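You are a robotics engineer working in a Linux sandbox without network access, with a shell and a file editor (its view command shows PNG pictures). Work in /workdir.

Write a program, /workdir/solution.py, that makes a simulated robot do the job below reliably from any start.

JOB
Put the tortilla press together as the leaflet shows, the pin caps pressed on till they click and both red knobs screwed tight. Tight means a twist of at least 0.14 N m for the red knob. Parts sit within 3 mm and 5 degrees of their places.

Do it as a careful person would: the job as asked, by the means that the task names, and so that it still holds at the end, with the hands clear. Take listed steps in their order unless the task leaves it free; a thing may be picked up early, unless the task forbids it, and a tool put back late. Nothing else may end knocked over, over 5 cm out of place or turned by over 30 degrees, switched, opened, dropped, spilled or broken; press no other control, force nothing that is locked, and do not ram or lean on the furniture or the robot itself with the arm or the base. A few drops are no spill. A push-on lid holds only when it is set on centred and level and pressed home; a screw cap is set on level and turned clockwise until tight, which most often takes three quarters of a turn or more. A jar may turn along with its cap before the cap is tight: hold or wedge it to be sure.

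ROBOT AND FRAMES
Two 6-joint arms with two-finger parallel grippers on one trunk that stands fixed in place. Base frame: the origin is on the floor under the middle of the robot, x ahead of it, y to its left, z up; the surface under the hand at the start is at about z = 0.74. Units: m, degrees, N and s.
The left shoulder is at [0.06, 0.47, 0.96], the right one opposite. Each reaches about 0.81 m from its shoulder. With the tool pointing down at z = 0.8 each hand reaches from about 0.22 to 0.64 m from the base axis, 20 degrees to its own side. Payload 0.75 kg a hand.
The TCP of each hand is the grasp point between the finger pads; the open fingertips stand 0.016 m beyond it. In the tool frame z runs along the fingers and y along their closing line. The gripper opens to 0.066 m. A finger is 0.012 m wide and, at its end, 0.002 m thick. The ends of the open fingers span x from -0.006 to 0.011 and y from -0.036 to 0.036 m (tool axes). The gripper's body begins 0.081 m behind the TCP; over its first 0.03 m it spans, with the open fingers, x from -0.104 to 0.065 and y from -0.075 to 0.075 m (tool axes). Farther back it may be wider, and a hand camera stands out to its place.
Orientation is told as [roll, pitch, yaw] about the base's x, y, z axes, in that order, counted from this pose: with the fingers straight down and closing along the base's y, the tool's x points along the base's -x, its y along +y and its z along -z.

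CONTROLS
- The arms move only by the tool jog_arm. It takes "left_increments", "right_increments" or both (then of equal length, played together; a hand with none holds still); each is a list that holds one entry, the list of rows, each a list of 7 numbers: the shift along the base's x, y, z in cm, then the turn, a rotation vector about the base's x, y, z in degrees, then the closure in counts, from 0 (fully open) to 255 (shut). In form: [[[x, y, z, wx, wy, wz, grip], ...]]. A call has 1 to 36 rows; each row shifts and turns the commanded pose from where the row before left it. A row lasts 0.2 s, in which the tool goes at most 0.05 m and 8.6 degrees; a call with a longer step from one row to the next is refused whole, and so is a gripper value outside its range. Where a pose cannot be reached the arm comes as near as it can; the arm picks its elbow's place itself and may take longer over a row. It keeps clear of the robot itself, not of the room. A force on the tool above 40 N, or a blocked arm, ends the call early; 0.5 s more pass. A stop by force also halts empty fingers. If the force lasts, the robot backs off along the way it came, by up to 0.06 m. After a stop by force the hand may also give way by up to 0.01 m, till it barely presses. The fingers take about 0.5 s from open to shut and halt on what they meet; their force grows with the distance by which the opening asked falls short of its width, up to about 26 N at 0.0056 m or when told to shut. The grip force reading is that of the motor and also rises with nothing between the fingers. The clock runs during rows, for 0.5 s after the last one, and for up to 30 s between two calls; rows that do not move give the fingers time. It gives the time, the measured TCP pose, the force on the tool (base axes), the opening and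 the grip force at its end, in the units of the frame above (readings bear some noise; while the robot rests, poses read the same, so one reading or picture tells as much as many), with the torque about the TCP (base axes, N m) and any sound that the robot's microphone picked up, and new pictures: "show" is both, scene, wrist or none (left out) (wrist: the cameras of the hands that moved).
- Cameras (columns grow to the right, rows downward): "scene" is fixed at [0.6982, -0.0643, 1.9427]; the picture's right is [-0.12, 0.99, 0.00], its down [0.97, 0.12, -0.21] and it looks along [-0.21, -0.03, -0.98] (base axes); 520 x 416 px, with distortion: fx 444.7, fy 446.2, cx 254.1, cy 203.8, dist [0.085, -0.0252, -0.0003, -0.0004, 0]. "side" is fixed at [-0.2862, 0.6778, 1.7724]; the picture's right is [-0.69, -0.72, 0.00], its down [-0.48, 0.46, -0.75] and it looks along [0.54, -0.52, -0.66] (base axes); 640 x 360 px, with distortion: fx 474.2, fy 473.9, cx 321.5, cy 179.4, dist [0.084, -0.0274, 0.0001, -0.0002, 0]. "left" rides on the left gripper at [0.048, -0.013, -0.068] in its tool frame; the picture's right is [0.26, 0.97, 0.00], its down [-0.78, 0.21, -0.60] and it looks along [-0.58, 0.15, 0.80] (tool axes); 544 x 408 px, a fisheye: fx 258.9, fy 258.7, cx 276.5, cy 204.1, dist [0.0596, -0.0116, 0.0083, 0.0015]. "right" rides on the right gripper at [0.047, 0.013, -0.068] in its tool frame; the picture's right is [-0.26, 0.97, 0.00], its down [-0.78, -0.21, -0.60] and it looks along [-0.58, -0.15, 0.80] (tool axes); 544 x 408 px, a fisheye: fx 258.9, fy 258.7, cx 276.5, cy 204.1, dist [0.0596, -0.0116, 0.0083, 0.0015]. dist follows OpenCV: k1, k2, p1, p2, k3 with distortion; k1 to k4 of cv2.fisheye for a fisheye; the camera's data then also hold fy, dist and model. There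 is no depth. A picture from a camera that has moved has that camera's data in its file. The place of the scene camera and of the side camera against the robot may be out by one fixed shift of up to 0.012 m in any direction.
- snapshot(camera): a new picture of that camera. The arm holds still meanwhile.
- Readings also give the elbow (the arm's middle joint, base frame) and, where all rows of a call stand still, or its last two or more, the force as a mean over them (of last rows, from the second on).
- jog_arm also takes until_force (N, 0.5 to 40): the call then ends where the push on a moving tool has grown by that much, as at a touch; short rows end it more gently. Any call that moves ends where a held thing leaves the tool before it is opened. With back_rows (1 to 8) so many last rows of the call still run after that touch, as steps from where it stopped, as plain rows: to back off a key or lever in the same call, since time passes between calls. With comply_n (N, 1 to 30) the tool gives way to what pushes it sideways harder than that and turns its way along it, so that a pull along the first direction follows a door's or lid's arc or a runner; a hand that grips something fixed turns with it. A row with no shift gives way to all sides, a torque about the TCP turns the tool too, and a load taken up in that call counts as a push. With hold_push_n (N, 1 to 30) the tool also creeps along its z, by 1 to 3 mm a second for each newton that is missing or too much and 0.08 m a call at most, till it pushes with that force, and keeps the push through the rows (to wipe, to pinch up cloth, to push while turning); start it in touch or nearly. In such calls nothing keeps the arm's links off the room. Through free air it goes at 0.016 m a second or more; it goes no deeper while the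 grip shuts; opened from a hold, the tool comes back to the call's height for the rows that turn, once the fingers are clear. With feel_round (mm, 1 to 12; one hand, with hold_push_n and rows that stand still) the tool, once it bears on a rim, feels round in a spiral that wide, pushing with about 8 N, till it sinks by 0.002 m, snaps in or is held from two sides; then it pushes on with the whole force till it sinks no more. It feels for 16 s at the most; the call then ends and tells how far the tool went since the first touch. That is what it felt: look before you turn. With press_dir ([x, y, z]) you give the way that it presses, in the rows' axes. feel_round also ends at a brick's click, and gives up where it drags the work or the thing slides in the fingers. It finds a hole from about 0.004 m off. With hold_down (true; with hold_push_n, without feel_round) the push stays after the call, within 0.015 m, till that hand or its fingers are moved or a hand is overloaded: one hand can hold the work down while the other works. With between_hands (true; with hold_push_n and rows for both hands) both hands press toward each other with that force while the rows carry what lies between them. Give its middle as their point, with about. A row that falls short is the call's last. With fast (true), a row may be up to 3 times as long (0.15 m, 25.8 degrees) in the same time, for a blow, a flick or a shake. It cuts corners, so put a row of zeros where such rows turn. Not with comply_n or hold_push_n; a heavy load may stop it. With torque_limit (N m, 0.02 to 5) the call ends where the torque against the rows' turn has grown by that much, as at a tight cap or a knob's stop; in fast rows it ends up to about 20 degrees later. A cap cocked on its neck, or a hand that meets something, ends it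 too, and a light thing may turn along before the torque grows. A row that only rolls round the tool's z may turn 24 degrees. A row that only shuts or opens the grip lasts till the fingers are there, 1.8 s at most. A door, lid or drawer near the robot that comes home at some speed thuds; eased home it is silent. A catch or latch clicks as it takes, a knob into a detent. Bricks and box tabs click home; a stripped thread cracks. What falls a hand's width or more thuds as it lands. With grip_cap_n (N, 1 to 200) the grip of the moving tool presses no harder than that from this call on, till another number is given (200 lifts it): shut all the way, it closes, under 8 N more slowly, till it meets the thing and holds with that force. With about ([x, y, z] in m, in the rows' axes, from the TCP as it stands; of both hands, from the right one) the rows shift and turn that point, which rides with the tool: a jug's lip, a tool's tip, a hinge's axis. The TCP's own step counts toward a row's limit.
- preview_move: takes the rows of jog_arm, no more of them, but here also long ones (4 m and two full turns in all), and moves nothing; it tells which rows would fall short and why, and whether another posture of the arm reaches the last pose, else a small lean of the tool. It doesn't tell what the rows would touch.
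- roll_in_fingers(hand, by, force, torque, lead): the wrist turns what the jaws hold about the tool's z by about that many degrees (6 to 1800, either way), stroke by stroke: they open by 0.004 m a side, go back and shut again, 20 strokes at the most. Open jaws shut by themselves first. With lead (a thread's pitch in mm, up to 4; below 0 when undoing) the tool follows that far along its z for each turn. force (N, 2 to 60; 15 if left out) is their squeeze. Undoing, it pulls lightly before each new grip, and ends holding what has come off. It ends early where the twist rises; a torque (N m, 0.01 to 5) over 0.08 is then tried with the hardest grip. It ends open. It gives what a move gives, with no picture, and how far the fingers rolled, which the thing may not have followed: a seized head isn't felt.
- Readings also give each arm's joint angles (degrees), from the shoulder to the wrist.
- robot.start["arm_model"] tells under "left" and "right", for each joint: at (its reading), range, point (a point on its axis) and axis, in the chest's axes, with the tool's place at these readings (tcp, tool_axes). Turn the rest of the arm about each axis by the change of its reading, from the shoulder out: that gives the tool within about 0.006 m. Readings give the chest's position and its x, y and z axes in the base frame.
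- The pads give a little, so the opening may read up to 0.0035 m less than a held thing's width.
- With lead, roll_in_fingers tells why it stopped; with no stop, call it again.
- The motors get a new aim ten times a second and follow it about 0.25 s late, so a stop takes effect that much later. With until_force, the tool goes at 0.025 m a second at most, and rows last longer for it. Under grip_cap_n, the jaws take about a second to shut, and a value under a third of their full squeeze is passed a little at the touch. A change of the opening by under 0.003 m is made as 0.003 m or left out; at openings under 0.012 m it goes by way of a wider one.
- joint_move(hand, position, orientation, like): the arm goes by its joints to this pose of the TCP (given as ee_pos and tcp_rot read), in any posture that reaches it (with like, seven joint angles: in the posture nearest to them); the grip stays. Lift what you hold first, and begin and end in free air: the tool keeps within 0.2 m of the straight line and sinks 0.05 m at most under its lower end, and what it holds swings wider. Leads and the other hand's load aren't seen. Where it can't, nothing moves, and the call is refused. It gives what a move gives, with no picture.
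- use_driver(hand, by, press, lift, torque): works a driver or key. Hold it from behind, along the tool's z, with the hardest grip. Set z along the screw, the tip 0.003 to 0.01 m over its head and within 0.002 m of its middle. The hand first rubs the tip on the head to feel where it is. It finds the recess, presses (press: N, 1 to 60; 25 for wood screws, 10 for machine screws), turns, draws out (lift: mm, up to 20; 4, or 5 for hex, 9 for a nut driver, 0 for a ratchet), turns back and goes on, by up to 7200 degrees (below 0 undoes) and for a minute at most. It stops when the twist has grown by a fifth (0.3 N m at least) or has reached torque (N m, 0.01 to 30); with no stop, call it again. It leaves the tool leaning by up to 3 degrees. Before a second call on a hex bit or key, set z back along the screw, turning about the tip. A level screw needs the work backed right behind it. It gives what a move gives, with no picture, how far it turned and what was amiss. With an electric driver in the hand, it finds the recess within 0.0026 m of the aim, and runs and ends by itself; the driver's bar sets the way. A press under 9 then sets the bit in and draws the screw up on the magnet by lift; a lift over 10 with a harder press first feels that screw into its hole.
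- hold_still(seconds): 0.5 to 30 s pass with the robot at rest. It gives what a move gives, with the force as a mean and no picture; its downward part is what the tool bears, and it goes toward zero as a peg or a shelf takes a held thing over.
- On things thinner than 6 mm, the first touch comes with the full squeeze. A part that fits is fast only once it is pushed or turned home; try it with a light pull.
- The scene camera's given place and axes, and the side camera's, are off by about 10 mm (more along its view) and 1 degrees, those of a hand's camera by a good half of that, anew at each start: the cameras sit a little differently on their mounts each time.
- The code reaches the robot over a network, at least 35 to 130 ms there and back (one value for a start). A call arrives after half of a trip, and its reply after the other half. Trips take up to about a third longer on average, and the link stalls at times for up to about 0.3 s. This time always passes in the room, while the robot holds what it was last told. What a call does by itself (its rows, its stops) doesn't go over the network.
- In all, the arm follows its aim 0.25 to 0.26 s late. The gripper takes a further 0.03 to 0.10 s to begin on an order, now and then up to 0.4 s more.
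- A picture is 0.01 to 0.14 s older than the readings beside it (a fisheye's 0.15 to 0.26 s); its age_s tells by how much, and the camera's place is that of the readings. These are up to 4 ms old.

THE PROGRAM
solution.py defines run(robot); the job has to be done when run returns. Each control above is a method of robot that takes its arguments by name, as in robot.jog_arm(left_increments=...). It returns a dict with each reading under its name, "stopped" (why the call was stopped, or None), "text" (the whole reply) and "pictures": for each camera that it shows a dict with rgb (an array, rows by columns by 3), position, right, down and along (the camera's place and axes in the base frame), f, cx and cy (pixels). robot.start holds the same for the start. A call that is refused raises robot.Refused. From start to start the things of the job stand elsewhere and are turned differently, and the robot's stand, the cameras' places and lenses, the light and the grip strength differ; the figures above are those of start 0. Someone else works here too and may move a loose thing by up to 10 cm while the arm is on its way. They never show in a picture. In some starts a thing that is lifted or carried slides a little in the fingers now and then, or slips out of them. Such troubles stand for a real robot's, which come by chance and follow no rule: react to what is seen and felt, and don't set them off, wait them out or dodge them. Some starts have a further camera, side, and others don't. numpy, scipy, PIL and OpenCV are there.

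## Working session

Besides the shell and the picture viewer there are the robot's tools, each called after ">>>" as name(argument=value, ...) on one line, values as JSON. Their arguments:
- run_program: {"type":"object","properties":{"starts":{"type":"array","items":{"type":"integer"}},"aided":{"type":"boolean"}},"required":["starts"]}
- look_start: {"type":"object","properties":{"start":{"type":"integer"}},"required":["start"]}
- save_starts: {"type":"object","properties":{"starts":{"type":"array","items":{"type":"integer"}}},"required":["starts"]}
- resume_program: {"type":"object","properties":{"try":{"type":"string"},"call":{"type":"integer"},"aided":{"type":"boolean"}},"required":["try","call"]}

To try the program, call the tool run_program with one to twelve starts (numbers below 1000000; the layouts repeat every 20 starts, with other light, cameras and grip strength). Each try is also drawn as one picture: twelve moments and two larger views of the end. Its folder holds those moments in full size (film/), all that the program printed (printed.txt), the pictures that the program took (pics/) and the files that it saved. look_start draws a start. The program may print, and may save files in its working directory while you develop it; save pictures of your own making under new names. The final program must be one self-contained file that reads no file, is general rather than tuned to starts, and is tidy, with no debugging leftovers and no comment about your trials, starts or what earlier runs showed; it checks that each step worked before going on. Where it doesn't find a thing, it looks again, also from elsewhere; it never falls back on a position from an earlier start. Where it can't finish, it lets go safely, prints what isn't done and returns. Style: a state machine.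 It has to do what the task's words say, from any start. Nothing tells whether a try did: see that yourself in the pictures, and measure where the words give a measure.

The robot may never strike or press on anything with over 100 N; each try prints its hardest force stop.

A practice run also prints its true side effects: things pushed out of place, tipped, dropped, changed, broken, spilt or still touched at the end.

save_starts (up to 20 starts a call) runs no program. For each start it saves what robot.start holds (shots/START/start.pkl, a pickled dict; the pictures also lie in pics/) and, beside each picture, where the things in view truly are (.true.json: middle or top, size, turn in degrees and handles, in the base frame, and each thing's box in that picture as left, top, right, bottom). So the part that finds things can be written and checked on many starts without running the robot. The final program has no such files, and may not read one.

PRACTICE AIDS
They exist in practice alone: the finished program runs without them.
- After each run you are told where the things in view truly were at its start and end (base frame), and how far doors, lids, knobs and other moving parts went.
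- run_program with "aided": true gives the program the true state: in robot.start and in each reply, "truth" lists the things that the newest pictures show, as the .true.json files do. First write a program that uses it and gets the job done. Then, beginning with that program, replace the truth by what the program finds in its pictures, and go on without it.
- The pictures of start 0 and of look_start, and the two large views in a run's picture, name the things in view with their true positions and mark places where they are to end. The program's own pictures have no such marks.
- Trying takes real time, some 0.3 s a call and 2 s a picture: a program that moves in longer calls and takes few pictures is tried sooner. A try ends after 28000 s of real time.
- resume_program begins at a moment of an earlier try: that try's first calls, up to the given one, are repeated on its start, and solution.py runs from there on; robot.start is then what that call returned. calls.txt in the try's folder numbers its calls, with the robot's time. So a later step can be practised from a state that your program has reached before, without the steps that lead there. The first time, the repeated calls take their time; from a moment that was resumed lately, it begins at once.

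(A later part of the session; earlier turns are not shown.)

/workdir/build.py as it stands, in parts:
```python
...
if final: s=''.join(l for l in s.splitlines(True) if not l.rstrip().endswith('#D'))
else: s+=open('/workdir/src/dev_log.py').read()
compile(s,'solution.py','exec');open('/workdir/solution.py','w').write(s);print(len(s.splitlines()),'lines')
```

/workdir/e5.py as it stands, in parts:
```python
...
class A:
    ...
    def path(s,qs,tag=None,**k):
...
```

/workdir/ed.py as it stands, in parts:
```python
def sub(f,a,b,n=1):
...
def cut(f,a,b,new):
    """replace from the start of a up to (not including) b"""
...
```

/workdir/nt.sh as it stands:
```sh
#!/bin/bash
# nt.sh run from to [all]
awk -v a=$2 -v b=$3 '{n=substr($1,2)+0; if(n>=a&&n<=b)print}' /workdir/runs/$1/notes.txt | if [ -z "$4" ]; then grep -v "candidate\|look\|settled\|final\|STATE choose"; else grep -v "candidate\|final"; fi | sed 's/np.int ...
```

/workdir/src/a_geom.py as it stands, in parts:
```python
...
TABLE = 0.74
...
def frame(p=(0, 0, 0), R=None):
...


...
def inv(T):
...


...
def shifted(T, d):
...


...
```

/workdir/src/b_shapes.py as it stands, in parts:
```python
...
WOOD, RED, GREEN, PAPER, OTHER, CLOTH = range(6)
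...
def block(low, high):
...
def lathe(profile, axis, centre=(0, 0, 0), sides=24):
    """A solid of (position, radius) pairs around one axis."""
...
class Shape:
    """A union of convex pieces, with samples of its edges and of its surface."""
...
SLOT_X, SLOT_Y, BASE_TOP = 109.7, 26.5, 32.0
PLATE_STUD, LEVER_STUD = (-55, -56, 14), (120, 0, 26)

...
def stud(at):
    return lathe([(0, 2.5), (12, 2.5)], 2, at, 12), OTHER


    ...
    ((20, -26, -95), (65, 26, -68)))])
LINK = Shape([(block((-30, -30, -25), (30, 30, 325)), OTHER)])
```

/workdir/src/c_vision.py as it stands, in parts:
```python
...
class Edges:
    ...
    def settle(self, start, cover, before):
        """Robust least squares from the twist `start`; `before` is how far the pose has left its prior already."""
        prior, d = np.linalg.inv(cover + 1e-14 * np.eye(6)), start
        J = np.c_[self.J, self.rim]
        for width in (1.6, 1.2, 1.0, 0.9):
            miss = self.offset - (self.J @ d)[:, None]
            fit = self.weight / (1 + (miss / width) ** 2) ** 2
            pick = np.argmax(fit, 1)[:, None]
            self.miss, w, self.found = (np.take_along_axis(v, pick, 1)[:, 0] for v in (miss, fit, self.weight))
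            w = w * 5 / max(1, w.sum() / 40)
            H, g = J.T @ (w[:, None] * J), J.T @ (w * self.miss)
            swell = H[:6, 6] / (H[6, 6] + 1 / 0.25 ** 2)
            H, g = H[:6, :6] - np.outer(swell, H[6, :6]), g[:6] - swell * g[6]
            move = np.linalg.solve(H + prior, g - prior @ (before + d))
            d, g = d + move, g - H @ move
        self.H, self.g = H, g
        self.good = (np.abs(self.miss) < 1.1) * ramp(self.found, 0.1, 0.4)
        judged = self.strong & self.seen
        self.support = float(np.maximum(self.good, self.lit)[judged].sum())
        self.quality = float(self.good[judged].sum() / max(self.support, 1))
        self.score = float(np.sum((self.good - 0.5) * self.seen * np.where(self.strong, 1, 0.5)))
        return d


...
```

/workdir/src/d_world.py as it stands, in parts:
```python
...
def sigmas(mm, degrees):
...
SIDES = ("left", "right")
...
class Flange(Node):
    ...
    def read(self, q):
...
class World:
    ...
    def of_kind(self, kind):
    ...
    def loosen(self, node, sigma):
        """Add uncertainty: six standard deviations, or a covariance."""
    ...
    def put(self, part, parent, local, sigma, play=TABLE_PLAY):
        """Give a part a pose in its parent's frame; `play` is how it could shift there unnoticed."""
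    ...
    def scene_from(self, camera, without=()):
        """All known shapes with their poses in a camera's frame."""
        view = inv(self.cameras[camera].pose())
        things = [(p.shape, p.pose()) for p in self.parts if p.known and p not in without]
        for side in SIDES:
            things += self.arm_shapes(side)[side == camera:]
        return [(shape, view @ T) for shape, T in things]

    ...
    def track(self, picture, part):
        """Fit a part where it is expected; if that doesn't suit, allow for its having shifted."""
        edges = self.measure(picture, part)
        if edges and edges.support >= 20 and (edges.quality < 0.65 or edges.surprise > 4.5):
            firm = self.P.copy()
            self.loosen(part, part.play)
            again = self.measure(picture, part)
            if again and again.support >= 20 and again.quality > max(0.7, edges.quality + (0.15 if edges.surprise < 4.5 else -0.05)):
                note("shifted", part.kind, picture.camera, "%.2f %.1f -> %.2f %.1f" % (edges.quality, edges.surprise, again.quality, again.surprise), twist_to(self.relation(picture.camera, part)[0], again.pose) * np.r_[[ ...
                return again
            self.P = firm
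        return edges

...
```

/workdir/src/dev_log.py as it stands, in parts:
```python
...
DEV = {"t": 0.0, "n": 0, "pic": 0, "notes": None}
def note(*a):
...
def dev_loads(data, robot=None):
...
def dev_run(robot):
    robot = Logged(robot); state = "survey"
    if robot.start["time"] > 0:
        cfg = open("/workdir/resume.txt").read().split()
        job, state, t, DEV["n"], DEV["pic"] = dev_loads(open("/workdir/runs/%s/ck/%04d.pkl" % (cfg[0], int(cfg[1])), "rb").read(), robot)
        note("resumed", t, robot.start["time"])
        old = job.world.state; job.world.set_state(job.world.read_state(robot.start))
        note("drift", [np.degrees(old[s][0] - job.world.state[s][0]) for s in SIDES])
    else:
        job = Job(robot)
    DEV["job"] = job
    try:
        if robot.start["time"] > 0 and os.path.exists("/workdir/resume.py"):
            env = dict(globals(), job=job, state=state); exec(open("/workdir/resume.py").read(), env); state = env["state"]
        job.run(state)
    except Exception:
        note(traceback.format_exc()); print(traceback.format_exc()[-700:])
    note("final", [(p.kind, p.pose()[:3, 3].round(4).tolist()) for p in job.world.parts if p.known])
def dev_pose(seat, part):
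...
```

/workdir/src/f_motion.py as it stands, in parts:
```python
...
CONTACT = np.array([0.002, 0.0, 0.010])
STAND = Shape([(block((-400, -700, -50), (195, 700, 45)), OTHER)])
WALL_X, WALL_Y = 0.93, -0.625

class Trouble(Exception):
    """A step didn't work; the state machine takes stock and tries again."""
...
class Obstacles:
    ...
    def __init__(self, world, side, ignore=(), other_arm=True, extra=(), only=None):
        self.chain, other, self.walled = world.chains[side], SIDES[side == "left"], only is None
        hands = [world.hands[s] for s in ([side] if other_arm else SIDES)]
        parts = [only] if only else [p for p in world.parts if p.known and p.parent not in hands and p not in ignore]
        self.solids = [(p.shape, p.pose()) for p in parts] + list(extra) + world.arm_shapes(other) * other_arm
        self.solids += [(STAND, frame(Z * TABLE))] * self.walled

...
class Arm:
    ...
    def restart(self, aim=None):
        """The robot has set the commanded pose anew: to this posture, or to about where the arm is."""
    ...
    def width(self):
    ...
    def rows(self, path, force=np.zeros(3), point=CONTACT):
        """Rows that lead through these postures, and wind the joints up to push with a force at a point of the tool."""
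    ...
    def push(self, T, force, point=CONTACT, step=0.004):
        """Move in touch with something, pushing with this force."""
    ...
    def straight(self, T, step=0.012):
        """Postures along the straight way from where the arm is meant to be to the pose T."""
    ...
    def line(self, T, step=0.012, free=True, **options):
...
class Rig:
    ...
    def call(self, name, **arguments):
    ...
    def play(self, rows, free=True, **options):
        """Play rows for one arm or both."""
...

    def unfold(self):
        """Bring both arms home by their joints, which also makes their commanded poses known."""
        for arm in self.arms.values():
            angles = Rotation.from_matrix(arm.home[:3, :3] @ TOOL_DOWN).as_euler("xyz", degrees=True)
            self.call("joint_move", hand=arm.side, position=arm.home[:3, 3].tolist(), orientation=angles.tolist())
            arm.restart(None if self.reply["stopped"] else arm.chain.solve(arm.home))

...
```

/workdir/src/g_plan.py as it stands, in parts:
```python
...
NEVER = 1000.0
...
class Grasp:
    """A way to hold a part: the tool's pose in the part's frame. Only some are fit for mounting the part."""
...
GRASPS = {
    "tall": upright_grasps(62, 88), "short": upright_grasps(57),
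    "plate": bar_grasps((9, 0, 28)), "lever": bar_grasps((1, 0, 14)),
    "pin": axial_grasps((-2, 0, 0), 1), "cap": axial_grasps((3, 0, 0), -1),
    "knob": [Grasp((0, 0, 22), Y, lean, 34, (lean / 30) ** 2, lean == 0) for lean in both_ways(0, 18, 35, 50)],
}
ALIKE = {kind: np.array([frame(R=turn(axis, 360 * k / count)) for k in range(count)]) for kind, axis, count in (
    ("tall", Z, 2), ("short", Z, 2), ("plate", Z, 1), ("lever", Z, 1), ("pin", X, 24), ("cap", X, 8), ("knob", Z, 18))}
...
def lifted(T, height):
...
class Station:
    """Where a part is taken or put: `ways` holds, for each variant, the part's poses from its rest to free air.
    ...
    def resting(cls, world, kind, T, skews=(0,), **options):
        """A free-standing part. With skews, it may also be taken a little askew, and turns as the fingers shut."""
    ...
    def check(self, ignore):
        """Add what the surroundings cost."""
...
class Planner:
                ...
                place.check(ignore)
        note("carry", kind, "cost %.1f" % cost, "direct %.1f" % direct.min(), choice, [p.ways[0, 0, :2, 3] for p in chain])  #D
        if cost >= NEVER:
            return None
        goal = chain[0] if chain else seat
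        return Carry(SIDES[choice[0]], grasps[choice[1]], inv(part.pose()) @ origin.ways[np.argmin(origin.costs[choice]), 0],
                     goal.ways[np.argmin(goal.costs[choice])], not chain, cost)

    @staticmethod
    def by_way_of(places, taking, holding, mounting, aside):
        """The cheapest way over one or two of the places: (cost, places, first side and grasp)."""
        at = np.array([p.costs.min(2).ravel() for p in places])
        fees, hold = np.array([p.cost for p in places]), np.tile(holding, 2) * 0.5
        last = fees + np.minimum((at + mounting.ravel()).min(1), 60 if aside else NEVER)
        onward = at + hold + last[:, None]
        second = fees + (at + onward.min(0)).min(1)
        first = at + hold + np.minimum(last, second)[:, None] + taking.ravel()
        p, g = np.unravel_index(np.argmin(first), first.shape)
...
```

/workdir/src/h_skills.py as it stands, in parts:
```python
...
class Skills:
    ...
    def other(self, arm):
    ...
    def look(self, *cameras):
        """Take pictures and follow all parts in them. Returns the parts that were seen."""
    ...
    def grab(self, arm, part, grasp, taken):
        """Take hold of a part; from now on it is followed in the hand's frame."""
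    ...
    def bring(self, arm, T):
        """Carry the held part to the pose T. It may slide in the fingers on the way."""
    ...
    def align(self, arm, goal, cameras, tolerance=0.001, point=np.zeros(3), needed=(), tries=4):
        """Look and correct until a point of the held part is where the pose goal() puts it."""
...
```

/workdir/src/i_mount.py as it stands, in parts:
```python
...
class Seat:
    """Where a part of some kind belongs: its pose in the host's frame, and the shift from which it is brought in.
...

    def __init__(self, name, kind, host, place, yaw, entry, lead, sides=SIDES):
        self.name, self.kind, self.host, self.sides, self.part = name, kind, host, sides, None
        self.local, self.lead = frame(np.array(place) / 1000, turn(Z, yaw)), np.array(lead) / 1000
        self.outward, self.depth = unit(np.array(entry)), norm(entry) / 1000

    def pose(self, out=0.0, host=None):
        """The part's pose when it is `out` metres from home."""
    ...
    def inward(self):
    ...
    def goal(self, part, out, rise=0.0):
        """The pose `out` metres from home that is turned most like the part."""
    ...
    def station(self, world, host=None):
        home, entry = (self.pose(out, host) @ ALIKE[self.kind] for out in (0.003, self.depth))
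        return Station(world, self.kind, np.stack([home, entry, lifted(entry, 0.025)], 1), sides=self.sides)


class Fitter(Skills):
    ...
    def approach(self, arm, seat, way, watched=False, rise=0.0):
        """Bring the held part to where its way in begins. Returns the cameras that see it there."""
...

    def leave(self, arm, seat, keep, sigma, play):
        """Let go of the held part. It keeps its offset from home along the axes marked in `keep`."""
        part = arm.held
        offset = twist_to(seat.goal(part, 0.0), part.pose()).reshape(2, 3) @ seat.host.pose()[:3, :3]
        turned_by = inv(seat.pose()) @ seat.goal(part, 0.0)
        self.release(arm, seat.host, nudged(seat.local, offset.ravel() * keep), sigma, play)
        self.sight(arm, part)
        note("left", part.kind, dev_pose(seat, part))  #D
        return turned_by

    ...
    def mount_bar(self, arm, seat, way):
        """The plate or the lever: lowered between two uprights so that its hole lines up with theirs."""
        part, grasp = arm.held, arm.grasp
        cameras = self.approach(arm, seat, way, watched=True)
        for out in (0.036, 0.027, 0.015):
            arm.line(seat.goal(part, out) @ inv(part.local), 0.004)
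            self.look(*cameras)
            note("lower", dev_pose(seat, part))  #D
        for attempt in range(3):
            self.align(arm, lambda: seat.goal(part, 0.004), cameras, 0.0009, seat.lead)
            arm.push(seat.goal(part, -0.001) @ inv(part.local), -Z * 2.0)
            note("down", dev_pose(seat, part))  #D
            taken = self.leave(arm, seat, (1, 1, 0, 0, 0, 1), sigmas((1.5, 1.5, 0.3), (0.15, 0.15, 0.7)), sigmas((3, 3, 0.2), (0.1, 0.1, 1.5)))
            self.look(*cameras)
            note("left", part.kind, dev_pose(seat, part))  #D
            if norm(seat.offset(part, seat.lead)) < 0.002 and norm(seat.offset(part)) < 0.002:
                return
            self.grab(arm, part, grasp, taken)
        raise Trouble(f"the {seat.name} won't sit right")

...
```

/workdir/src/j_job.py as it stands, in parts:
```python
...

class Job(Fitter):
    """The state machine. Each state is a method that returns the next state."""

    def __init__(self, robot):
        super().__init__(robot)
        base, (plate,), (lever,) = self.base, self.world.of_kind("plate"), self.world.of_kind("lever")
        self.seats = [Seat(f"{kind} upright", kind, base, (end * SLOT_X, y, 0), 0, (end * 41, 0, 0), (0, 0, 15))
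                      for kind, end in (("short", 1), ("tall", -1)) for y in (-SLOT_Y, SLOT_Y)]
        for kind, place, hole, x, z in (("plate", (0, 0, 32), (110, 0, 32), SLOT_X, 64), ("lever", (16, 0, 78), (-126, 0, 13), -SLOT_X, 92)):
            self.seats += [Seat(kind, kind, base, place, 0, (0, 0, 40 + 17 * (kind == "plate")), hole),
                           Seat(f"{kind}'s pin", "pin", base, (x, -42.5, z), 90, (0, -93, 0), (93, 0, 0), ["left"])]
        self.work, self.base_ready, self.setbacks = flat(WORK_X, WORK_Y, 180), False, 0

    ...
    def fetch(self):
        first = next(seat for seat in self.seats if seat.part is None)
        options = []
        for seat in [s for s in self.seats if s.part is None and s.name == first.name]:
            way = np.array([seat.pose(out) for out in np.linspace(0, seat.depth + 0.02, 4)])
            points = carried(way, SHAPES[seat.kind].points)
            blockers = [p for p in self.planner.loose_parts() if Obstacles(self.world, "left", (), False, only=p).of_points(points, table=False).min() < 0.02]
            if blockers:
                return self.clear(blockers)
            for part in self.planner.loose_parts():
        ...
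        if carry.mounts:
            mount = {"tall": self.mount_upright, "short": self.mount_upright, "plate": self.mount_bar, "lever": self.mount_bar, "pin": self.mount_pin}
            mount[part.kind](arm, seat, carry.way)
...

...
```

```bash
cd /workdir && cat > /tmp/e.py <<'EOF'
import sys; sys.path.insert(0,'/workdir')
from ed import *
sub('b_shapes.py','PLATE_STUD, LEVER_STUD = (-55, -56, 14), (120, 0, 26)','PLATE_STUD, LEVER_STUD = (-55.5, -58, 14), (120, 0, 26)')
sub('b_shapes.py','lathe([(0, 2.5), (12, 2.5)], 2, at, 12)','lathe([(0, 2.7), (11.3, 2.7)], 2, at, 12)')
sub('b_shapes.py','''LINK = Shape([(block((-30, -30, -25), (30, 30, 325)), OTHER)])
''','''LINK = Shape([(block((-30, -30, -25), (30, 30, 325)), OTHER)])
STAND = Shape([(block((-400, -700, 690), (177, 700, 833)), OTHER)])
''')
sub('f_motion.py','STAND = Shape([(block((-400, -700, -50), (195, 700, 45)), OTHER)])\n','')
sub('f_motion.py','[(STAND, frame(Z * TABLE))]','[(STAND, np.eye(4))]')
sub('d_world.py','things = [(p.shape, p.pose()) for p in self.parts if p.known and p not in without]','things = [(p.shape, p.pose()) for p in self.parts if p.known and p not in without] + [(STAND, np.eye(4))]')
sub('d_world.py','if again and again.support >= 20 and again.quality','if again and again.support >= 20 and again.cornered and again.quality')
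sub('c_vision.py','''        self.score = float(''','''        across = self.normal * (self.good * judged)[:, None]
        self.cornered = np.linalg.eigvalsh(across.T @ across)[0] > 4
        self.score = float(''')
sub('g_plan.py','"knob": [Grasp((0, 0, 22), Y,','"knob": [Grasp((-2 * (lean == 0), 0, 22), Y,')
sub('g_plan.py','''    @staticmethod
    def by_way_of(''','''    def hold(self, part, side):
        """The best way for one hand to take hold of a part where it is: (grasp, turn of the part)."""
        grasps, station = GRASPS[part.kind], Station.resting(self.world, part.kind, part.pose(), sides=[side])
        station.check([part])
        costs = station.costs[SIDES.index(side)] + np.array([[g.cost if g.mounts else NEVER] for g in grasps])
        g, k = np.unravel_index(np.argmin(costs), costs.shape)
        if costs[g, k] >= NEVER:
            raise Trouble(f"the {side} hand can't get at the {part.kind}")
        return grasps[g], inv(part.pose()) @ station.ways[k, 0]

    @staticmethod
    def by_way_of(''')
sub('i_mount.py','''            arm.push(seat.goal(part, -0.001) @ inv(part.local), -Z * 2.0)
            note("down", dev_pose(seat, part))  #D
''','''            self.set_down(arm, seat, 0.0, 1.5)
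''')
sub('i_mount.py','''    def leave(self''','''    def set_down(self, arm, seat, out, force):
        """Lower the held part till it is `out` above its seat or sinks no more."""
        part = arm.held
        for extra in (0, 1.5, 3):
            before = seat.out(part)
            arm.push(seat.goal(part, out) @ inv(part.local), -Z * (force + extra))
            note("down", dev_pose(seat, part))  #D
            if seat.out(part) < out + 0.0008 or extra and before - seat.out(part) < 0.0002:
                break

    def leave(self''')
s=open('/workdir/src/i_mount.py').read().rstrip('\n')+'''

    def mount_cap(self, arm, seat, way):
        """The other hand takes the pin by its head, and the hands press toward each other till the cap clicks."""
        cap, pin, helper = arm.held, seat.mate.part, self.other(arm)
        self.bring(arm, way[-1])
        self.grab(helper, pin, *self.planner.hold(pin, helper.side))
        self.align(arm, lambda: seat.goal(cap, seat.depth + 0.004, 0.008), SIDES, 0.003, needed=[seat.host], tries=2)
        self.align(arm, lambda: seat.goal(cap, seat.depth), SIDES, 0.001, seat.lead)
        inboard = -np.sign(seat.local[0, 3]) * self.base.pose()[:3, 0]

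        def press(out, force):
            ways = ((arm, seat, out), (helper, seat.mate, 0.0))
            self.rig.push({hand: (s.goal(hand.held, d) @ inv(hand.held.local), (s.inward() + 0.03 * inboard) * force)
                           for hand, s, d in ways})

        self.rig.heard, force = "", 1.0
        while "click" not in self.rig.heard and force < 30:
            out = seat.out(cap) + seat.mate.out(pin)
            press(max(out - (0.004 if force < 2 else 0.002), 0), force)
            self.world.loosen(self.base, sigmas((1.0, 1.0, 0), (0, 0, 0.4)))
            self.look(*SIDES)
            note("press %.1f" % force, dev_pose(seat, cap), dev_pose(seat.mate, pin), self.base.pose()[:2, 3] * 1000, self.rig.reply["left_force"], self.rig.reply["right_force"])  #D
            force += 3 * (out - seat.out(cap) - seat.mate.out(pin) < 0.0012)
        for share in (0.66, 0.33, 0.0):
            press(seat.out(cap), force * share)
        self.look(*SIDES)
        note("eased", dev_pose(seat, cap), dev_pose(seat.mate, pin), self.base.pose()[:2, 3] * 1000)  #D
        self.leave(arm, seat, (0, 1, 0, 0, 0, 0), sigmas((0.6, 1, 0.5), (0.5, 5, 0.5)), sigmas((2, 3, 0.5), (0.5, 5, 0.5)))
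        self.leave(helper, seat.mate, (0, 1, 0, 0, 0, 0), sigmas((0.6, 1, 0.5), (0.5, 0.01, 0.5)), sigmas((2, 3, 0.5), (0.5, 0.01, 0.5)))

    def mount_knob(self, arm, seat, way):
        knob = arm.held
        cameras = self.approach(arm, seat, way, watched=True)
        self.align(arm, lambda: seat.goal(knob, 0.014), cameras, 0.0008)
        for out in (0.010, 0.006, 0.002):
            self.set_down(arm, seat, out, 1.0)
            self.look(*cameras)
            note("knob", dev_pose(seat, knob))  #D
            if seat.out(knob) > out + 0.002:
                break
        arm.push(seat.goal(knob, seat.out(knob)) @ inv(knob.local), -Z * 3)
        self.world.put(knob, seat.host, shifted(seat.local, Z * seat.out(knob)), sigmas((0.5, 0.5, 2), (1, 1, 0.01)), sigmas((0.5, 0.5, 3), (1, 1, 0.01)))
        arm.held = None
        for by in (40, 90, 180, 360, 720, 720):
            reply = self.rig.call("roll_in_fingers", hand=arm.side, by=by, force=15, lead=0.8, torque=0.2)
            note("roll", by, {k: v for k, v in reply.items() if k not in ("pictures", "text") and not k.startswith((self.other(arm).side, "chest"))})  #D
            arm.opening = arm.width()
            self.world.loosen(knob, knob.play)
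            self.look(*cameras)
            note("knob", dev_pose(seat, knob))  #D
            if reply["stopped"]:
                break
        arm.restart()
        arm.line(lifted(arm.pose(), 0.06))
        self.rig.unfold()


'''
open('/workdir/src/i_mount.py','w').write(s)
sub('i_mount.py','def __init__(self, name, kind, host, place, yaw, entry, lead, sides=SIDES):','def __init__(self, name, kind, host, place, yaw, entry, lead, sides=SIDES, mate=None):')
sub('i_mount.py','self.name, self.kind, self.host, self.sides, self.part = name, kind, host, sides, None','self.name, self.kind, self.host, self.sides, self.mate, self.part = name, kind, host, sides, mate, None')
sub('i_mount.py','''        home, entry = (self.pose(out, host) @ ALIKE[self.kind] for out in (0.003, self.depth))''','''        home, entry = (self.pose(out, host) @ ALIKE[self.kind] for out in (0.003, self.depth))''')
sub('f_motion.py','''    def unfold(self):''','''    def push(self, goals):
        """Move arms in touch with something: each to its pose, pushing with its force."""
        paths = {arm: list(arm.straight(T, 0.004)) for arm, (T, _) in goals.items()}
        count = max(4, *map(len, paths.values()))
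        self.play({arm: arm.rows(path + path[-1:] * (count - len(path)), goals[arm][1]) for arm, path in paths.items()}, False)

    def unfold(self):''')
cut('j_job.py','        base, (plate,), (lever,)','        self.work, self.base_ready','''        self.seats = leaflet_steps(self.world)
''')
sub('j_job.py','class Job(Fitter):','''def leaflet_steps(world):
    (base,), (plate,), (lever,) = (world.of_kind(kind) for kind in ("base", "plate", "lever"))
    seats = [Seat(f"{kind} upright", kind, base, (end * SLOT_X, y, 0), 0, (end * 41, 0, 0), (0, 0, 15))
             for kind, end in (("short", 1), ("tall", -1)) for y in (-SLOT_Y, SLOT_Y)]
    for kind, place, hole, x, z in (("plate", (0, 0, 32), (110, 0, 32), SLOT_X, 64), ("lever", (16, 0, 78), (-126, 0, 13), -SLOT_X, 92)):
        pin = Seat(f"{kind}'s pin", "pin", base, (x, -42.5, z), 90, (0, -93, 0), (93, 0, 0), ["left"])
        seats += [Seat(kind, kind, base, place, 0, (0, 0, 40 + 17 * (kind == "plate")), hole), pin,
                  Seat(f"{kind}'s cap", "cap", base, (x, 47, z), 90, (0, 22, 0), (-9, 0, 0), ["right"], pin)]
    return seats + [Seat(f"{host.kind}'s knob", "knob", host, stud, 0, (0, 0, 22), (0, 0, 0))
                    for host, stud in ((lever, LEVER_STUD), (plate, PLATE_STUD))]


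class Job(Fitter):''')
sub('j_job.py','"pin": self.mount_pin}','"pin": self.mount_pin, "cap": self.mount_cap, "knob": self.mount_knob}')
sub('j_job.py','''            way = np.array([seat.pose(out)''','''            way = np.array([seat.pose(out)''')
cut('dev_log.py','        cfg = open("/workdir/resume.txt")','        note("resumed"','''        cands = [dev_loads(open("/workdir/runs/%s/ck/%04d.pkl" % (l.split()[0], int(l.split()[1])), "rb").read(), robot) for l in open("/workdir/resume.txt") if l.strip()]
        job, state, t, DEV["n"], DEV["pic"] = min(cands, key=lambda c: abs(c[2] - robot.start["time"]))
''')
EOF
python3 /tmp/e.py && python3 build.py && cat > resume.py <<'EOF'
old = job.seats
job.seats = leaflet_steps(job.world)
for s in job.seats:
    s.part = next((o.part for o in old if o.name == s.name and np.allclose(o.local, s.local)), None)
if robot_time > 650:
    job.seats = [s for s in job.seats if s.kind != "cap"]
else:
    job.seats = job.seats[:7]
EOF
sed -i 's/env = dict(globals(), job=job, state=state)/env = dict(globals(), job=job, state=state, robot_time=robot.start["time"])/' src/dev_log.py && python3 build.py && ls runs/018_start16/ck | tr '\n' ' ' && printf "018_start16 364\n018_start16 461\n" > resume.txt && cat tp2.py
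```

```text
2316 lines
2316 lines
0260.pkl 0307.pkl 0310.pkl 0361.pkl 0364.pkl 0397.pkl 0400.pkl 0458.pkl exec(open('/workdir/tp1.py').read().split("if __name__")[0])
for s in range(20):
    j=truejob(s);W=j.world;j.base.local=flat(WORK_X,WORK_Y,180);o=[]
    for p in j.planner.loose_parts():
        if abs(p.pose()[0,3]-WORK_X)<0.19 and abs(p.pose()[1,3])<0.13 and p.kind not in('plate','lever','pin'):p.local=flat(0.3,0.5,0)
    j.planner.reserved=[(ELBOW_ROOM,j.base.pose())]
    for seat in j.seats:
        c=[]
        for part in j.planner.loose_parts():
            if part.kind==seat.kind:
                st=seat.station(W);st.check([part]);c.append((j.planner.carry(part,st),part))
        ok=[x for x in c if x[0]];carry,part=min(ok,key=lambda x:x[0].cost) if ok else c[0]
        o.append('%s %s'%(seat.kind[:2],'%s%.0f%s'%(carry.side[0],carry.cost,'' if carry.mounts else '*') if carry else 'NONE(%.0f)'%st.costs.min()))
        W.put(part,seat.host,seat.local,sigmas(1,1))
    print(s,' | '.join(o),flush=True)
```

```bash
cd /workdir && export OMP_NUM_THREADS=1 && printf "018_start16 364\n018_start16 458\n" > resume.txt && sed -i 's/job.seats = \[s for s in job.seats if s.kind != "cap"\]/job.seats = [s for s in job.seats if s.kind != "cap"][:-1]/' resume.py && time python3 tp2.py
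```

```text
0 sh r1 | sh l1 | ta l3 | ta l12* | pl r3 | pi l4 | ca r3 | le NONE(0) | pi l3 | ca r7 | kn r0 | kn l1
1 sh r1 | sh r8 | ta l6 | ta l16* | pl r3 | pi l4 | ca r3 | le l13* | pi l3 | ca r3 | kn r0 | kn l8*
2 sh r1 | sh r1 | ta l3 | ta l11* | pl r3 | pi l5 | ca r3 | le l2 | pi l5 | ca r3 | kn r0 | kn r12*
3 sh r1 | sh r1 | ta l4 | ta l11* | pl r0 | pi l6 | ca r3 | le NONE(0) | pi l7 | ca r3 | kn r0 | kn l2
4 sh r1 | sh r1 | ta l6 | ta l14* | pl r1 | pi l8 | ca r3 | le NONE(0) | pi l13* | ca r2 | kn l1 | kn l2
5 sh r1 | sh r1 | ta r12 | ta l18* | pl r0 | pi l7 | ca r3 | le NONE(0) | pi l13* | ca r2 | kn r0 | kn NONE(0)
6 sh r1 | sh r5 | ta l7 | ta r14 | pl r0 | pi l4 | ca r4 | le NONE(0) | pi l4 | ca r12* | kn r0 | kn l2
7 sh r1 | sh r1 | ta l3 | ta l11* | pl r1 | pi l4 | ca r3 | le l5 | pi l4 | ca r2 | kn r0 | kn l2
8 sh r1 | sh l2 | ta l3 | ta l11* | pl r2 | pi l7 | ca r3 | le NONE(0) | pi l13* | ca r2 | kn l0 | kn r15*
9 sh r1 | sh r1 | ta l4 | ta l11* | pl r3 | pi l4 | ca r3 | le NONE(0) | pi l3 | ca r3 | kn r0 | kn l3
10 sh r1 | sh l2 | ta l3 | ta l11* | pl r1 | pi l5 | ca r3 | le NONE(0) | pi l4 | ca r2 | kn r0 | kn l1
11 sh r1 | sh r1 | ta l3 | ta l17* | pl r1 | pi l4 | ca r3 | le l4 | pi l3 | ca r2 | kn r0 | kn l1
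12 sh r1 | sh r1 | ta l4 | ta l15* | pl r2 | pi l4 | ca r3 | le l3 | pi l3 | ca r3 | kn l1 | kn r13*
13 sh r1 | sh r10 | ta l4 | ta l11* | pl r4 | pi l4 | ca r3 | le l6 | pi l3 | ca r3 | kn l0 | kn r16*
14 sh r1 | sh r1 | ta l3 | ta l11* | pl r2 | pi l5 | ca r3 | le NONE(0) | pi l5 | ca r2 | kn r0 | kn l2
15 sh r3 | sh r7 | ta l3 | ta l14* | pl r5 | pi l5 | ca r3 | le l5 | pi l4 | ca r2 | kn r0 | kn l2
16 sh r1 | sh r1 | ta l4 | ta l11* | pl r0 | pi l4 | ca r3 | le l3 | pi l3 | ca r2 | kn r0 | kn l2
17 sh r1 | sh r1 | ta l4 | ta l11* | pl r11* | pi l4 | ca r3 | le NONE(0) | pi l3 | ca r3 | kn r0 | kn l4
18 sh r1 | sh r1 | ta l3 | ta l12* | pl r0 | pi l4 | ca r3 | le NONE(0) | pi l4 | ca r2 | kn l0 | kn l2
19 sh r1 | sh l10* | ta l3 | ta l24* | pl r0 | pi l4 | ca r3 | le l3 | pi l4 | ca r2 | kn l0 | kn r15*
real	0m36.930s
user	0m36.323s
sys	0m0.246s
```

>>> resume_program(try="018_start16", call=364)

```text
start 16: the program ran to its end; ended at 623 s after 54 calls; force stops 0; side effects: press short0 is still touched; press short1 is still touched; press pin1 is still touched; press cap1 is still touched; picture: runs/019_start16/film.png
truly, at the start (base frame, m): press base middle [0.524, -0.065, 0.756], turned -95.0 degrees; short upright middle [0.522, -0.246, 0.781], turned 10.0 degrees; tall upright middle [0.383, -0.048, 0.795], turned -31.0 degrees; short upright middle [0.328, -0.25, 0.781], turned 25.0 degrees; tall upright middle [0.39, 0.053, 0.795], turned -69.0 degrees; pressing plate middle [0.612, -0.45, 0.763], turned -170.0 degrees; press lever middle [0.589, 0.17, 0.759], turned 180.0 degrees; hinge pin middle [0.346, 0.279, 0.761], turned -79.0 degrees; hinge pin middle [0.357, 0.224, 0.761], turned -79.0 degrees; red knob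 middle [0.316, -0.405, 0.758], turned 133.0 degrees; red knob middle [0.58, 0.285, 0.758], turned 133.0 degrees; pin cap middle [0.378, -0.313, 0.751], turned -66.0 degrees; pin cap middle [0.37, -0.439, 0.751], turned -67.0 degrees; pin rest middle [0.354, 0.252, 0.751], turned -79.0 degrees; leaflet middle [0.774, -0.076, 0.873], turned -91.0 degrees
truly, at the end (base frame, m): press base middle [0.382, 0.013, 0.757], turned -175.0 degrees; short upright middle [0.275, -0.022, 0.784], turned -175.0 degrees; tall upright middle [0.489, 0.05, 0.795], turned 5.0 degrees; short upright middle [0.271, 0.029, 0.783], turned 5.0 degrees; tall upright middle [0.494, -0.002, 0.795], turned 5.0 degrees; pressing plate middle [0.363, 0.011, 0.796], turned -175.0 degrees; press lever middle [0.589, 0.17, 0.759], turned 180.0 degrees; hinge pin middle [0.347, 0.279, 0.761], turned -79.0 degrees; hinge pin middle [0.274, 0.006, 0.807], turned -175.0 degrees; red knob middle [0.316, -0.405, 0.758], turned 133.0 degrees; red knob middle [0.58, 0.285, 0.758], turned 133.0 degrees; pin cap middle [0.378, -0.313, 0.751], turned -66.0 degrees; pin cap middle [0.278, -0.041, 0.807], turned -175.0 degrees; pin rest middle [0.354, 0.252, 0.751], turned -79.0 degrees
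Setback: stopped in row 3 (left hand): the arm was blocked (hand on something outside); the commanded pose is now the measured one.
```

>>> resume_program(try="018_start16", call=458)

```text
start 16: the program ran to its end; ended at 987 s after 64 calls; force stops 1, the hardest at 40 N; side effects: none; picture: runs/020_start16/film.png
truly, at the start (base frame, m): press base middle [0.524, -0.065, 0.756], turned -95.0 degrees; short upright middle [0.522, -0.246, 0.781], turned 10.0 degrees; tall upright middle [0.383, -0.048, 0.795], turned -31.0 degrees; short upright middle [0.328, -0.25, 0.781], turned 25.0 degrees; tall upright middle [0.39, 0.053, 0.795], turned -69.0 degrees; pressing plate middle [0.612, -0.45, 0.763], turned -170.0 degrees; press lever middle [0.589, 0.17, 0.759], turned 180.0 degrees; hinge pin middle [0.346, 0.279, 0.761], turned -79.0 degrees; hinge pin middle [0.357, 0.224, 0.761], turned -79.0 degrees; red knob middle [0.316, -0.405, 0.758], turned 133.0 degrees; red knob middle [0.58, 0.285, 0.758], turned 133.0 degrees; pin cap middle [0.378, -0.313, 0.751], turned -66.0 degrees; pin cap middle [0.37, -0.439, 0.751], turned -67.0 degrees; pin rest middle [0.354, 0.252, 0.751], turned -79.0 degrees; leaflet middle [0.774, -0.076, 0.873], turned -91.0 degrees
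truly, at the end (base frame, m): press base middle [0.369, 0.023, 0.756], turned -179.0 degrees; short upright middle [0.26, -0.005, 0.781], turned -179.0 degrees; tall upright middle [0.479, 0.052, 0.795], turned 1.0 degrees; short upright middle [0.258, 0.047, 0.781], turned 1.0 degrees; tall upright middle [0.48, -0.001, 0.795], turned 1.0 degrees; pressing plate middle [0.349, 0.022, 0.795], turned -179.0 degrees; press lever middle [0.352, 0.023, 0.837], turned -179.0 degrees; hinge pin middle [0.478, 0.03, 0.832], turned -180.0 degrees; hinge pin middle [0.259, 0.022, 0.804], turned -178.0 degrees; red knob middle [0.233, 0.022, 0.866], turned -64.0 degrees; red knob middle [0.58, 0.285, 0.758], turned 133.0 degrees; pin cap middle [0.378, -0.313, 0.751], turned -66.0 degrees; pin cap middle [0.37, -0.439, 0.751], turned -67.0 degrees; pin rest middle [0.354, 0.253, 0.751], turned -79.0 degrees
```

```bash
cd /workdir && W=260 ./nt.sh 019_start16 364 999 | grep -v shifted; echo; W=700 ./nt.sh 020_start16 458 999 | grep -v shifted; cat runs/020_start16/printed.txt
```

```text
[364 550] resumed 550.1 550.1
[364 550] drift [([0.012, -0.059, 0.023, 0.013, -0.004, 0.003]), ([0.024, -0.01 , -0.006, 0.015, 0.01 , 0.009])]
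[364 550] == STATE fetch
[364 550] carry cap cost 3.1 direct 3.1 ((1), (4)) []
[364 550] carry cap cost 3.1 direct 3.1 ((1), (4)) []
[372 560] gripped cap 21.4 force 24.9
[382 582] gripped pin 20.6 force 24.6
[383 583] align cap 0 18.3 [3.313 -0.533 -13.839 -4.846 -0.55 -0.514] []
[385 585] align cap 1 2.0 [-1.271 -1.102 -0.576 0.123 -0.027 0.334] []
[386 586] align cap 0 9.5 [-1.401 2.758 -8.733 0.219 -0.004 0.297] []
[388 588] align cap 1 1.7 [-0.243 -0.901 -0.594 -0.597 0.176 -0.044] []
[391 591] press 1.0 at [0.9 15.7 1.4] rot [-0. 0.5 0.3] lead [0.9 15.7 1.4] at [0.5 0.8 1. ] rot [0.1 0. -0.2] lead [0.8 0.8 1.2] [365.316 21.214] [-2.1, 4.4, 1.1] [-1.4, -3.2, 0.4]
[393 593] press 1.0 at [0.5 9.6 0.7] rot [-0.1 0.2 0.2] lead [0.5 9.6 0.8] at [0.2 1. 0.9] rot [0. 0.1 -0.4] lead [0.9 1. 0.9] [365.315 21.267] [-3.6, 5.3, 1.8] [-2.6, -4.0, 0.0]
[395 595] press 1.0 at [0.2 4.6 0.3] rot [0.1 -0. 0. ] lead [0.2 4.6 0.2] at [0.7 0.7 1. ] rot [0.1 -0.2 -0.4] lead [1.3 0.7 1.2] [365.453 21.228] [-0.6, 3.2, -0.8] [-3.1, -6.4, 0.1]
[397 598] press 1.0 at [-0.1 3. -0. ] rot [0.4 0. 0.2] lead [-0.1 3. -0.1] at [0.3 -0.4 0.4] rot [-0.1 0.1 -0.3] lead [0.9 -0.4 0.2] [366.078 21.342] [-2.9, 8.0, 4.0] [-3.4, -10.3, 3.6]
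[399 600] press 4.0 at [-0.4 2.6 0.5] rot [0.2 0.2 0.6] lead [-0.3 2.6 0.4] at [0.3 -0.4 0.5] rot [0. 0. -0.3] lead [0.7 -0.4 0.5] [366.178 21.268] [-1.3, 10.5, -3.2] [-1.7, -9.4, -3.0]
[401 602] press 7.0 at [2.9 1.8 0.9] rot [0.5 -0. 0.2] lead [3. 1.8 0.8] at [2.9 -0.6 1.1] rot [0.1 0.2 -0.8] lead [4.2 -0.6 1.2] [369.153 20.84 ] [-2.2, 10.4, -4.1] [-1.6, -10.8, -6.4]
[403 605] press 10.0 at [3.4 0.9 0.6] rot [0.3 -0. 0.9] lead [3.5 0.9 0.5] at [5. -0.4 1.2] rot [-0.2 -0.2 -0.5] lead [5.8 -0.4 0.9] [371.409 20.311] [-4.4, 18.1, -4.7] [-2.0, -17.7, -4.6]
[404 606] TEXT ['heard: snap']
[405 607] press 13.0 at [3.3 -0.4 1.3] rot [0.2 -0. 0.6] lead [3.4 -0.4 1.3] at [5.5 1.2 1.2] rot [-0.1 -0.2 -0.8] lead [6.8 1.2 1.1] [373.832 20.231] [-4.4, 21.2, -4.1] [-1.5, -19.6, -5.0]
[407 609] press 13.0 at [-1.6 -14.6 1.3] rot [0.3 -0.1 -1. ] lead [-1.7 -14.6 1.2] at [-2. -13. 0.4] rot [-0.1 -0. -2.1] lead [1.4 -13. 0.3] [370.522 7.808] [-5.6, 21.5, 0.7] [-2.1, -18.8, -6.5]
[409 612] press 16.0 at [0.8 -0.2 1. ] rot [-0.2 0.3 -1.2] lead [0.7 -0.2 1.1] at [-0.8 2.2 0.7] rot [-0.4 0.2 -1.5] lead [1.6 2.2 0. ] [373.447 12.124] [-6.5, 26.3, 1.0] [5.0, -12.4, -3.7]
[411 615] press 19.0 at [1. -2.2 0.3] rot [0. 0.7 0.3] lead [1. -2.2 0.3] at [3. 3.2 0.5] rot [0.3 -0.1 -0.9] lead [4.5 3.2 1. ] [376.151 12.46 ] [-3.5, 23.2, -6.5] [-1.8, -27.5, 1.7]
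[413 617] press 19.0 at [0.3 -2.6 1.1] rot [0.2 0.6 0.4] lead [0.4 -2.6 1. ] at [3.2 2.9 0.7] rot [0.3 0.2 -0.9] lead [4.6 2.9 1.2] [376.328 11.873] [-6.7, 28.4, 0.6] [-0.6, -23.8, -7.3]
[415 619] press 22.0 at [0.2 -2.9 1.6] rot [0.1 0.7 0.2] lead [0.3 -2.9 1.6] at [3.1 2.4 1.7] rot [0.2 0.2 -1. ] lead [4.7 2.4 2. ] [378.064 11.515] [-7.3, 31.2, -6.5] [-0.8, -30.2, -5.0]
[417 622] press 25.0 at [0.2 -2.9 1.8] rot [0. 0.4 0.2] lead [0.3 -2.9 1.8] at [2.9 2.5 1.9] rot [0.1 -0.1 -1.4] lead [5.1 2.5 2. ] [378.982 10.943] [-8.7, 36.5, -1.8] [-2.3, -36.6, -2.2]
[418 623] STOPPED stopped in row 3 (left hand): the arm was blocked (hand on something outside); the commanded pose is now the measured one
[418 623] TEXT ['stopped in row 3 (left hand): the arm was blocked (hand on something outside); the commanded pose is now the measured one']
[418 623] TROUBLE <run_path>.Trouble: stopped in row 3 (left hand): the arm was blocked (hand on something outside); the commanded pose is now the measured one ['run', 'fetch', 'mount_cap', 'press', 'push', 'play']
[418 623] == STATE recover

[458 694] resumed 694.1 694.1
[458 694] drift [([-0.014, 0.001, -0.015, -0.005, -0.004, -0.007]), ([0., 0., 0., 0., 0., 0.])]
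[461 704] == STATE fetch
[461 704] carry knob cost 0.3 direct 0.3 ((1), (3)) []
[461 704] carry knob cost 0.9 direct 0.9 ((0), (3)) []
[472 716] gripped knob 32.2 force 24.1
[474 723] watch left 16.6
[476 729] align knob 0 15.5 [2.891 -1.236 -14.67 -0.344 0.35 -0.516] []
[478 731] align knob 1 1.4 [-0.22 0.91 0.75 -0.3 0.214 -0.143] []
[479 732] align knob 0 11.1 [-0.091 1.124 -10.699 -0.356 0.283 -0.227] []
[485 737] align knob 1 1.3 [-0.803 -0.542 -0.359 -0.039 0.066 0.254] []
[488 740] align knob 0 8.8 [-0.027 0.085 -8.718 0.054 0.037 -0.086] []
[494 744] align knob 1 2.0 [-0.022 0.968 1.575 0.096 0.15 0.083] []
[496 746] down at [0.1 1.5 7.5] rot [0.1 -0.2 -0. ] lead [0.1 1.5 7.5]
[497 747] knob at [0.1 1.3 7. ] rot [0.2 -0.2 -0. ] lead [0.1 1.3 7. ]
[498 748] down at [0. 1. 6.9] rot [0.1 -0.1 0. ] lead [0. 1. 6.9]
[499 749] down at [0.1 1. 6.9] rot [0.1 -0.1 -0. ] lead [0.1 1. 6.9]
[500 750] knob at [-0.1 0.6 6.6] rot [0.2 -0.1 -0. ] lead [-0.1 0.6 6.6]
[501 751] down at [-0.1 0.2 6.8] rot [0. -0. -0.1] lead [-0.1 0.2 6.8]
[502 752] down at [-0.2 -0.2 6.4] rot [-0.1 0. -0.1] lead [-0.2 -0.2 6.4]
[503 753] down at [0.1 -0.2 6.1] rot [-0.2 0.2 -0. ] lead [0.1 -0.2 6.1]
[504 754] knob at [-0. -0.3 6. ] rot [-0.2 0.1 0. ] lead [-0. -0.3 6. ]
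[506 766] TEXT ['fingers rolled: 40.0', 'strokes: 1']
[506 766] roll 40 {'stopped': None, 'time': 766.2, 'right_ee_pos': [0.228, 0.0208, 0.8899], 'right_tcp_rot': [-2.6, 3.8, -55.1], 'right_force': [-2.8, -4.3, -0.6], 'right_mean force': [-1.58, -3.83, -0.54], 'right_wrist_torque': [0.11, -0.08, -0.02], 'right_opening': 0.0505, 'right_gripper_force': 0.0, 'right_joint angles': [69.4, 37.0, 0.0, 67.4, 4.8, 75.6, 123.1], 'right_elbow': [0.14, -0.2567, 1.1638], 'fingers rolled': 40.0, 'strokes': 1}
[507 767] knob at [0.4 0.3 5.1] rot [-1.7 1.3 0. ] lead [0.4 0.3 5.1]
[508 781] TEXT ['fingers rolled: 90.0', 'strokes: 2']
[508 781] roll 90 {'stopped': None, 'time': 780.9, 'right_ee_pos': [0.2282, 0.0238, 0.8928], 'right_tcp_rot': [-4.0, 2.5, -84.2], 'right_force': [1.0, 0.7, 0.9], 'right_mean force': [0.24, 0.64, 1.22], 'right_wrist_torque': [-0.09, -0.01, 0.0], 'right_opening': 0.05, 'right_gripper_force': 0.2, 'right_joint angles': [69.4, 37.1, 0.0, 66.7, 4.9, 75.7, 152.2], 'right_elbow': [0.14, -0.2559, 1.1628], 'fingers rolled': 90.0, 'strokes': 2}
[509 782] knob at [-0.6 -0.6 5.2] rot [-0.8 2.9 0. ] lead [-0.6 -0.6 5.2]
[510 799] TEXT ['fingers rolled: 180.0', 'strokes: 2']
[510 799] roll 180 {'stopped': None, 'time': 798.9, 'right_ee_pos': [0.2279, 0.0239, 0.8948], 'right_tcp_rot': [-4.2, 2.4, -84.2], 'right_force': [-1.4, -2.5, -0.7], 'right_mean force': [-0.55, -2.1, -0.54], 'right_wrist_torque': [0.09, -0.09, 0.03], 'right_opening': 0.0494, 'right_gripper_force': 0.1, 'right_joint angles': [69.4, 37.1, 0.0, 66.4, 5.0, 76.3, 152.3], 'right_elbow': [0.1401, -0.2559, 1.164], 'fingers rolled': 180.0, 'strokes': 2}
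[511 800] knob at [-0.8 -0.4 5. ] rot [-1. 3.7 0. ] lead [-0.8 -0.4 5. ]
[512 833] TEXT ['fingers rolled: 360.0', 'strokes: 3']
[512 833] roll 360 {'stopped': None, 'time': 832.9, 'right_ee_pos': [0.2277, 0.0232, 0.8924], 'right_tcp_rot': [-4.2, 2.6, -83.3], 'right_force': [0.7, 1.2, 0.1], 'right_mean force': [0.83, 1.94, 0.51], 'right_wrist_torque': [0.02, -0.1, 0.01], 'right_opening': 0.066, 'right_gripper_force': 0.0, 'right_joint angles': [69.3, 37.0, 0.0, 66.9, 5.2, 75.7, 151.2], 'right_elbow': [0.1411, -0.256, 1.164], 'fingers rolled': 360.0, 'strokes': 3}
[513 834] knob at [-1. 0. 3.7] rot [-1.6 5. 0.1] lead [-1. 0. 3.7]
[514 901] TEXT ['fingers rolled: 481.0', 'strokes: 6']
[514 901] roll 720 {'stopped': None, 'time': 901.4, 'right_ee_pos': [0.2253, 0.0213, 0.8899], 'right_tcp_rot': [-4.5, 1.4, -89.5], 'right_force': [-0.6, -3.7, 0.7], 'right_mean force': [-0.9, -3.55, -0.69], 'right_wrist_torque': [0.06, -0.07, -0.01], 'right_opening': 0.0655, 'right_gripper_force': 0.1, 'right_joint angles': [69.6, 37.1, 0.0, 67.3, 4.9, 76.0, 157.8], 'right_elbow': [0.1399, -0.256, 1.1628], 'fingers rolled': 481.0, 'strokes': 6}
[515 902] knob at [-2.1 -1.5 5.4] rot [-0.6 3.9 0.1] lead [-2.1 -1.5 5.4]
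[516 976] TEXT ['fingers rolled: 422.0', 'strokes: 4']
[516 976] roll 720 {'stopped': None, 'time': 976.0, 'right_ee_pos': [0.2286, 0.0267, 0.8905], 'right_tcp_rot': [-4.3, 3.0, -77.3], 'right_force': [0.4, 3.1, 0.6], 'right_mean force': [1.05, 2.52, 1.24], 'right_wrist_torque': [-0.09, 0.1, -0.02], 'right_opening': 0.066, 'right_gripper_force': 0.1, 'right_joint angles': [69.3, 38.0, 0.0, 65.5, 5.4, 76.3, 145.2], 'right_elbow': [0.1421, -0.253, 1.1599], 'fingers rolled': 422.0, 'strokes': 4}
[517 977] knob at [-1.5 -1.3 1.5] rot [-0.8 5.1 0.1] lead [-1.5 -1.3 1.5]
[519 981] STOPPED stopped (right hand): the force on the tool passed its limit at 40 N (the readings are from after the stop); the commanded pose is now the measured one
[519 981] TEXT ['the right wrist leant on something, up to 7 N', 'stopped (right hand): the force on the tool passed its limit at 40 N (the readings are from after the stop); the commanded pose is now the measured one']
```

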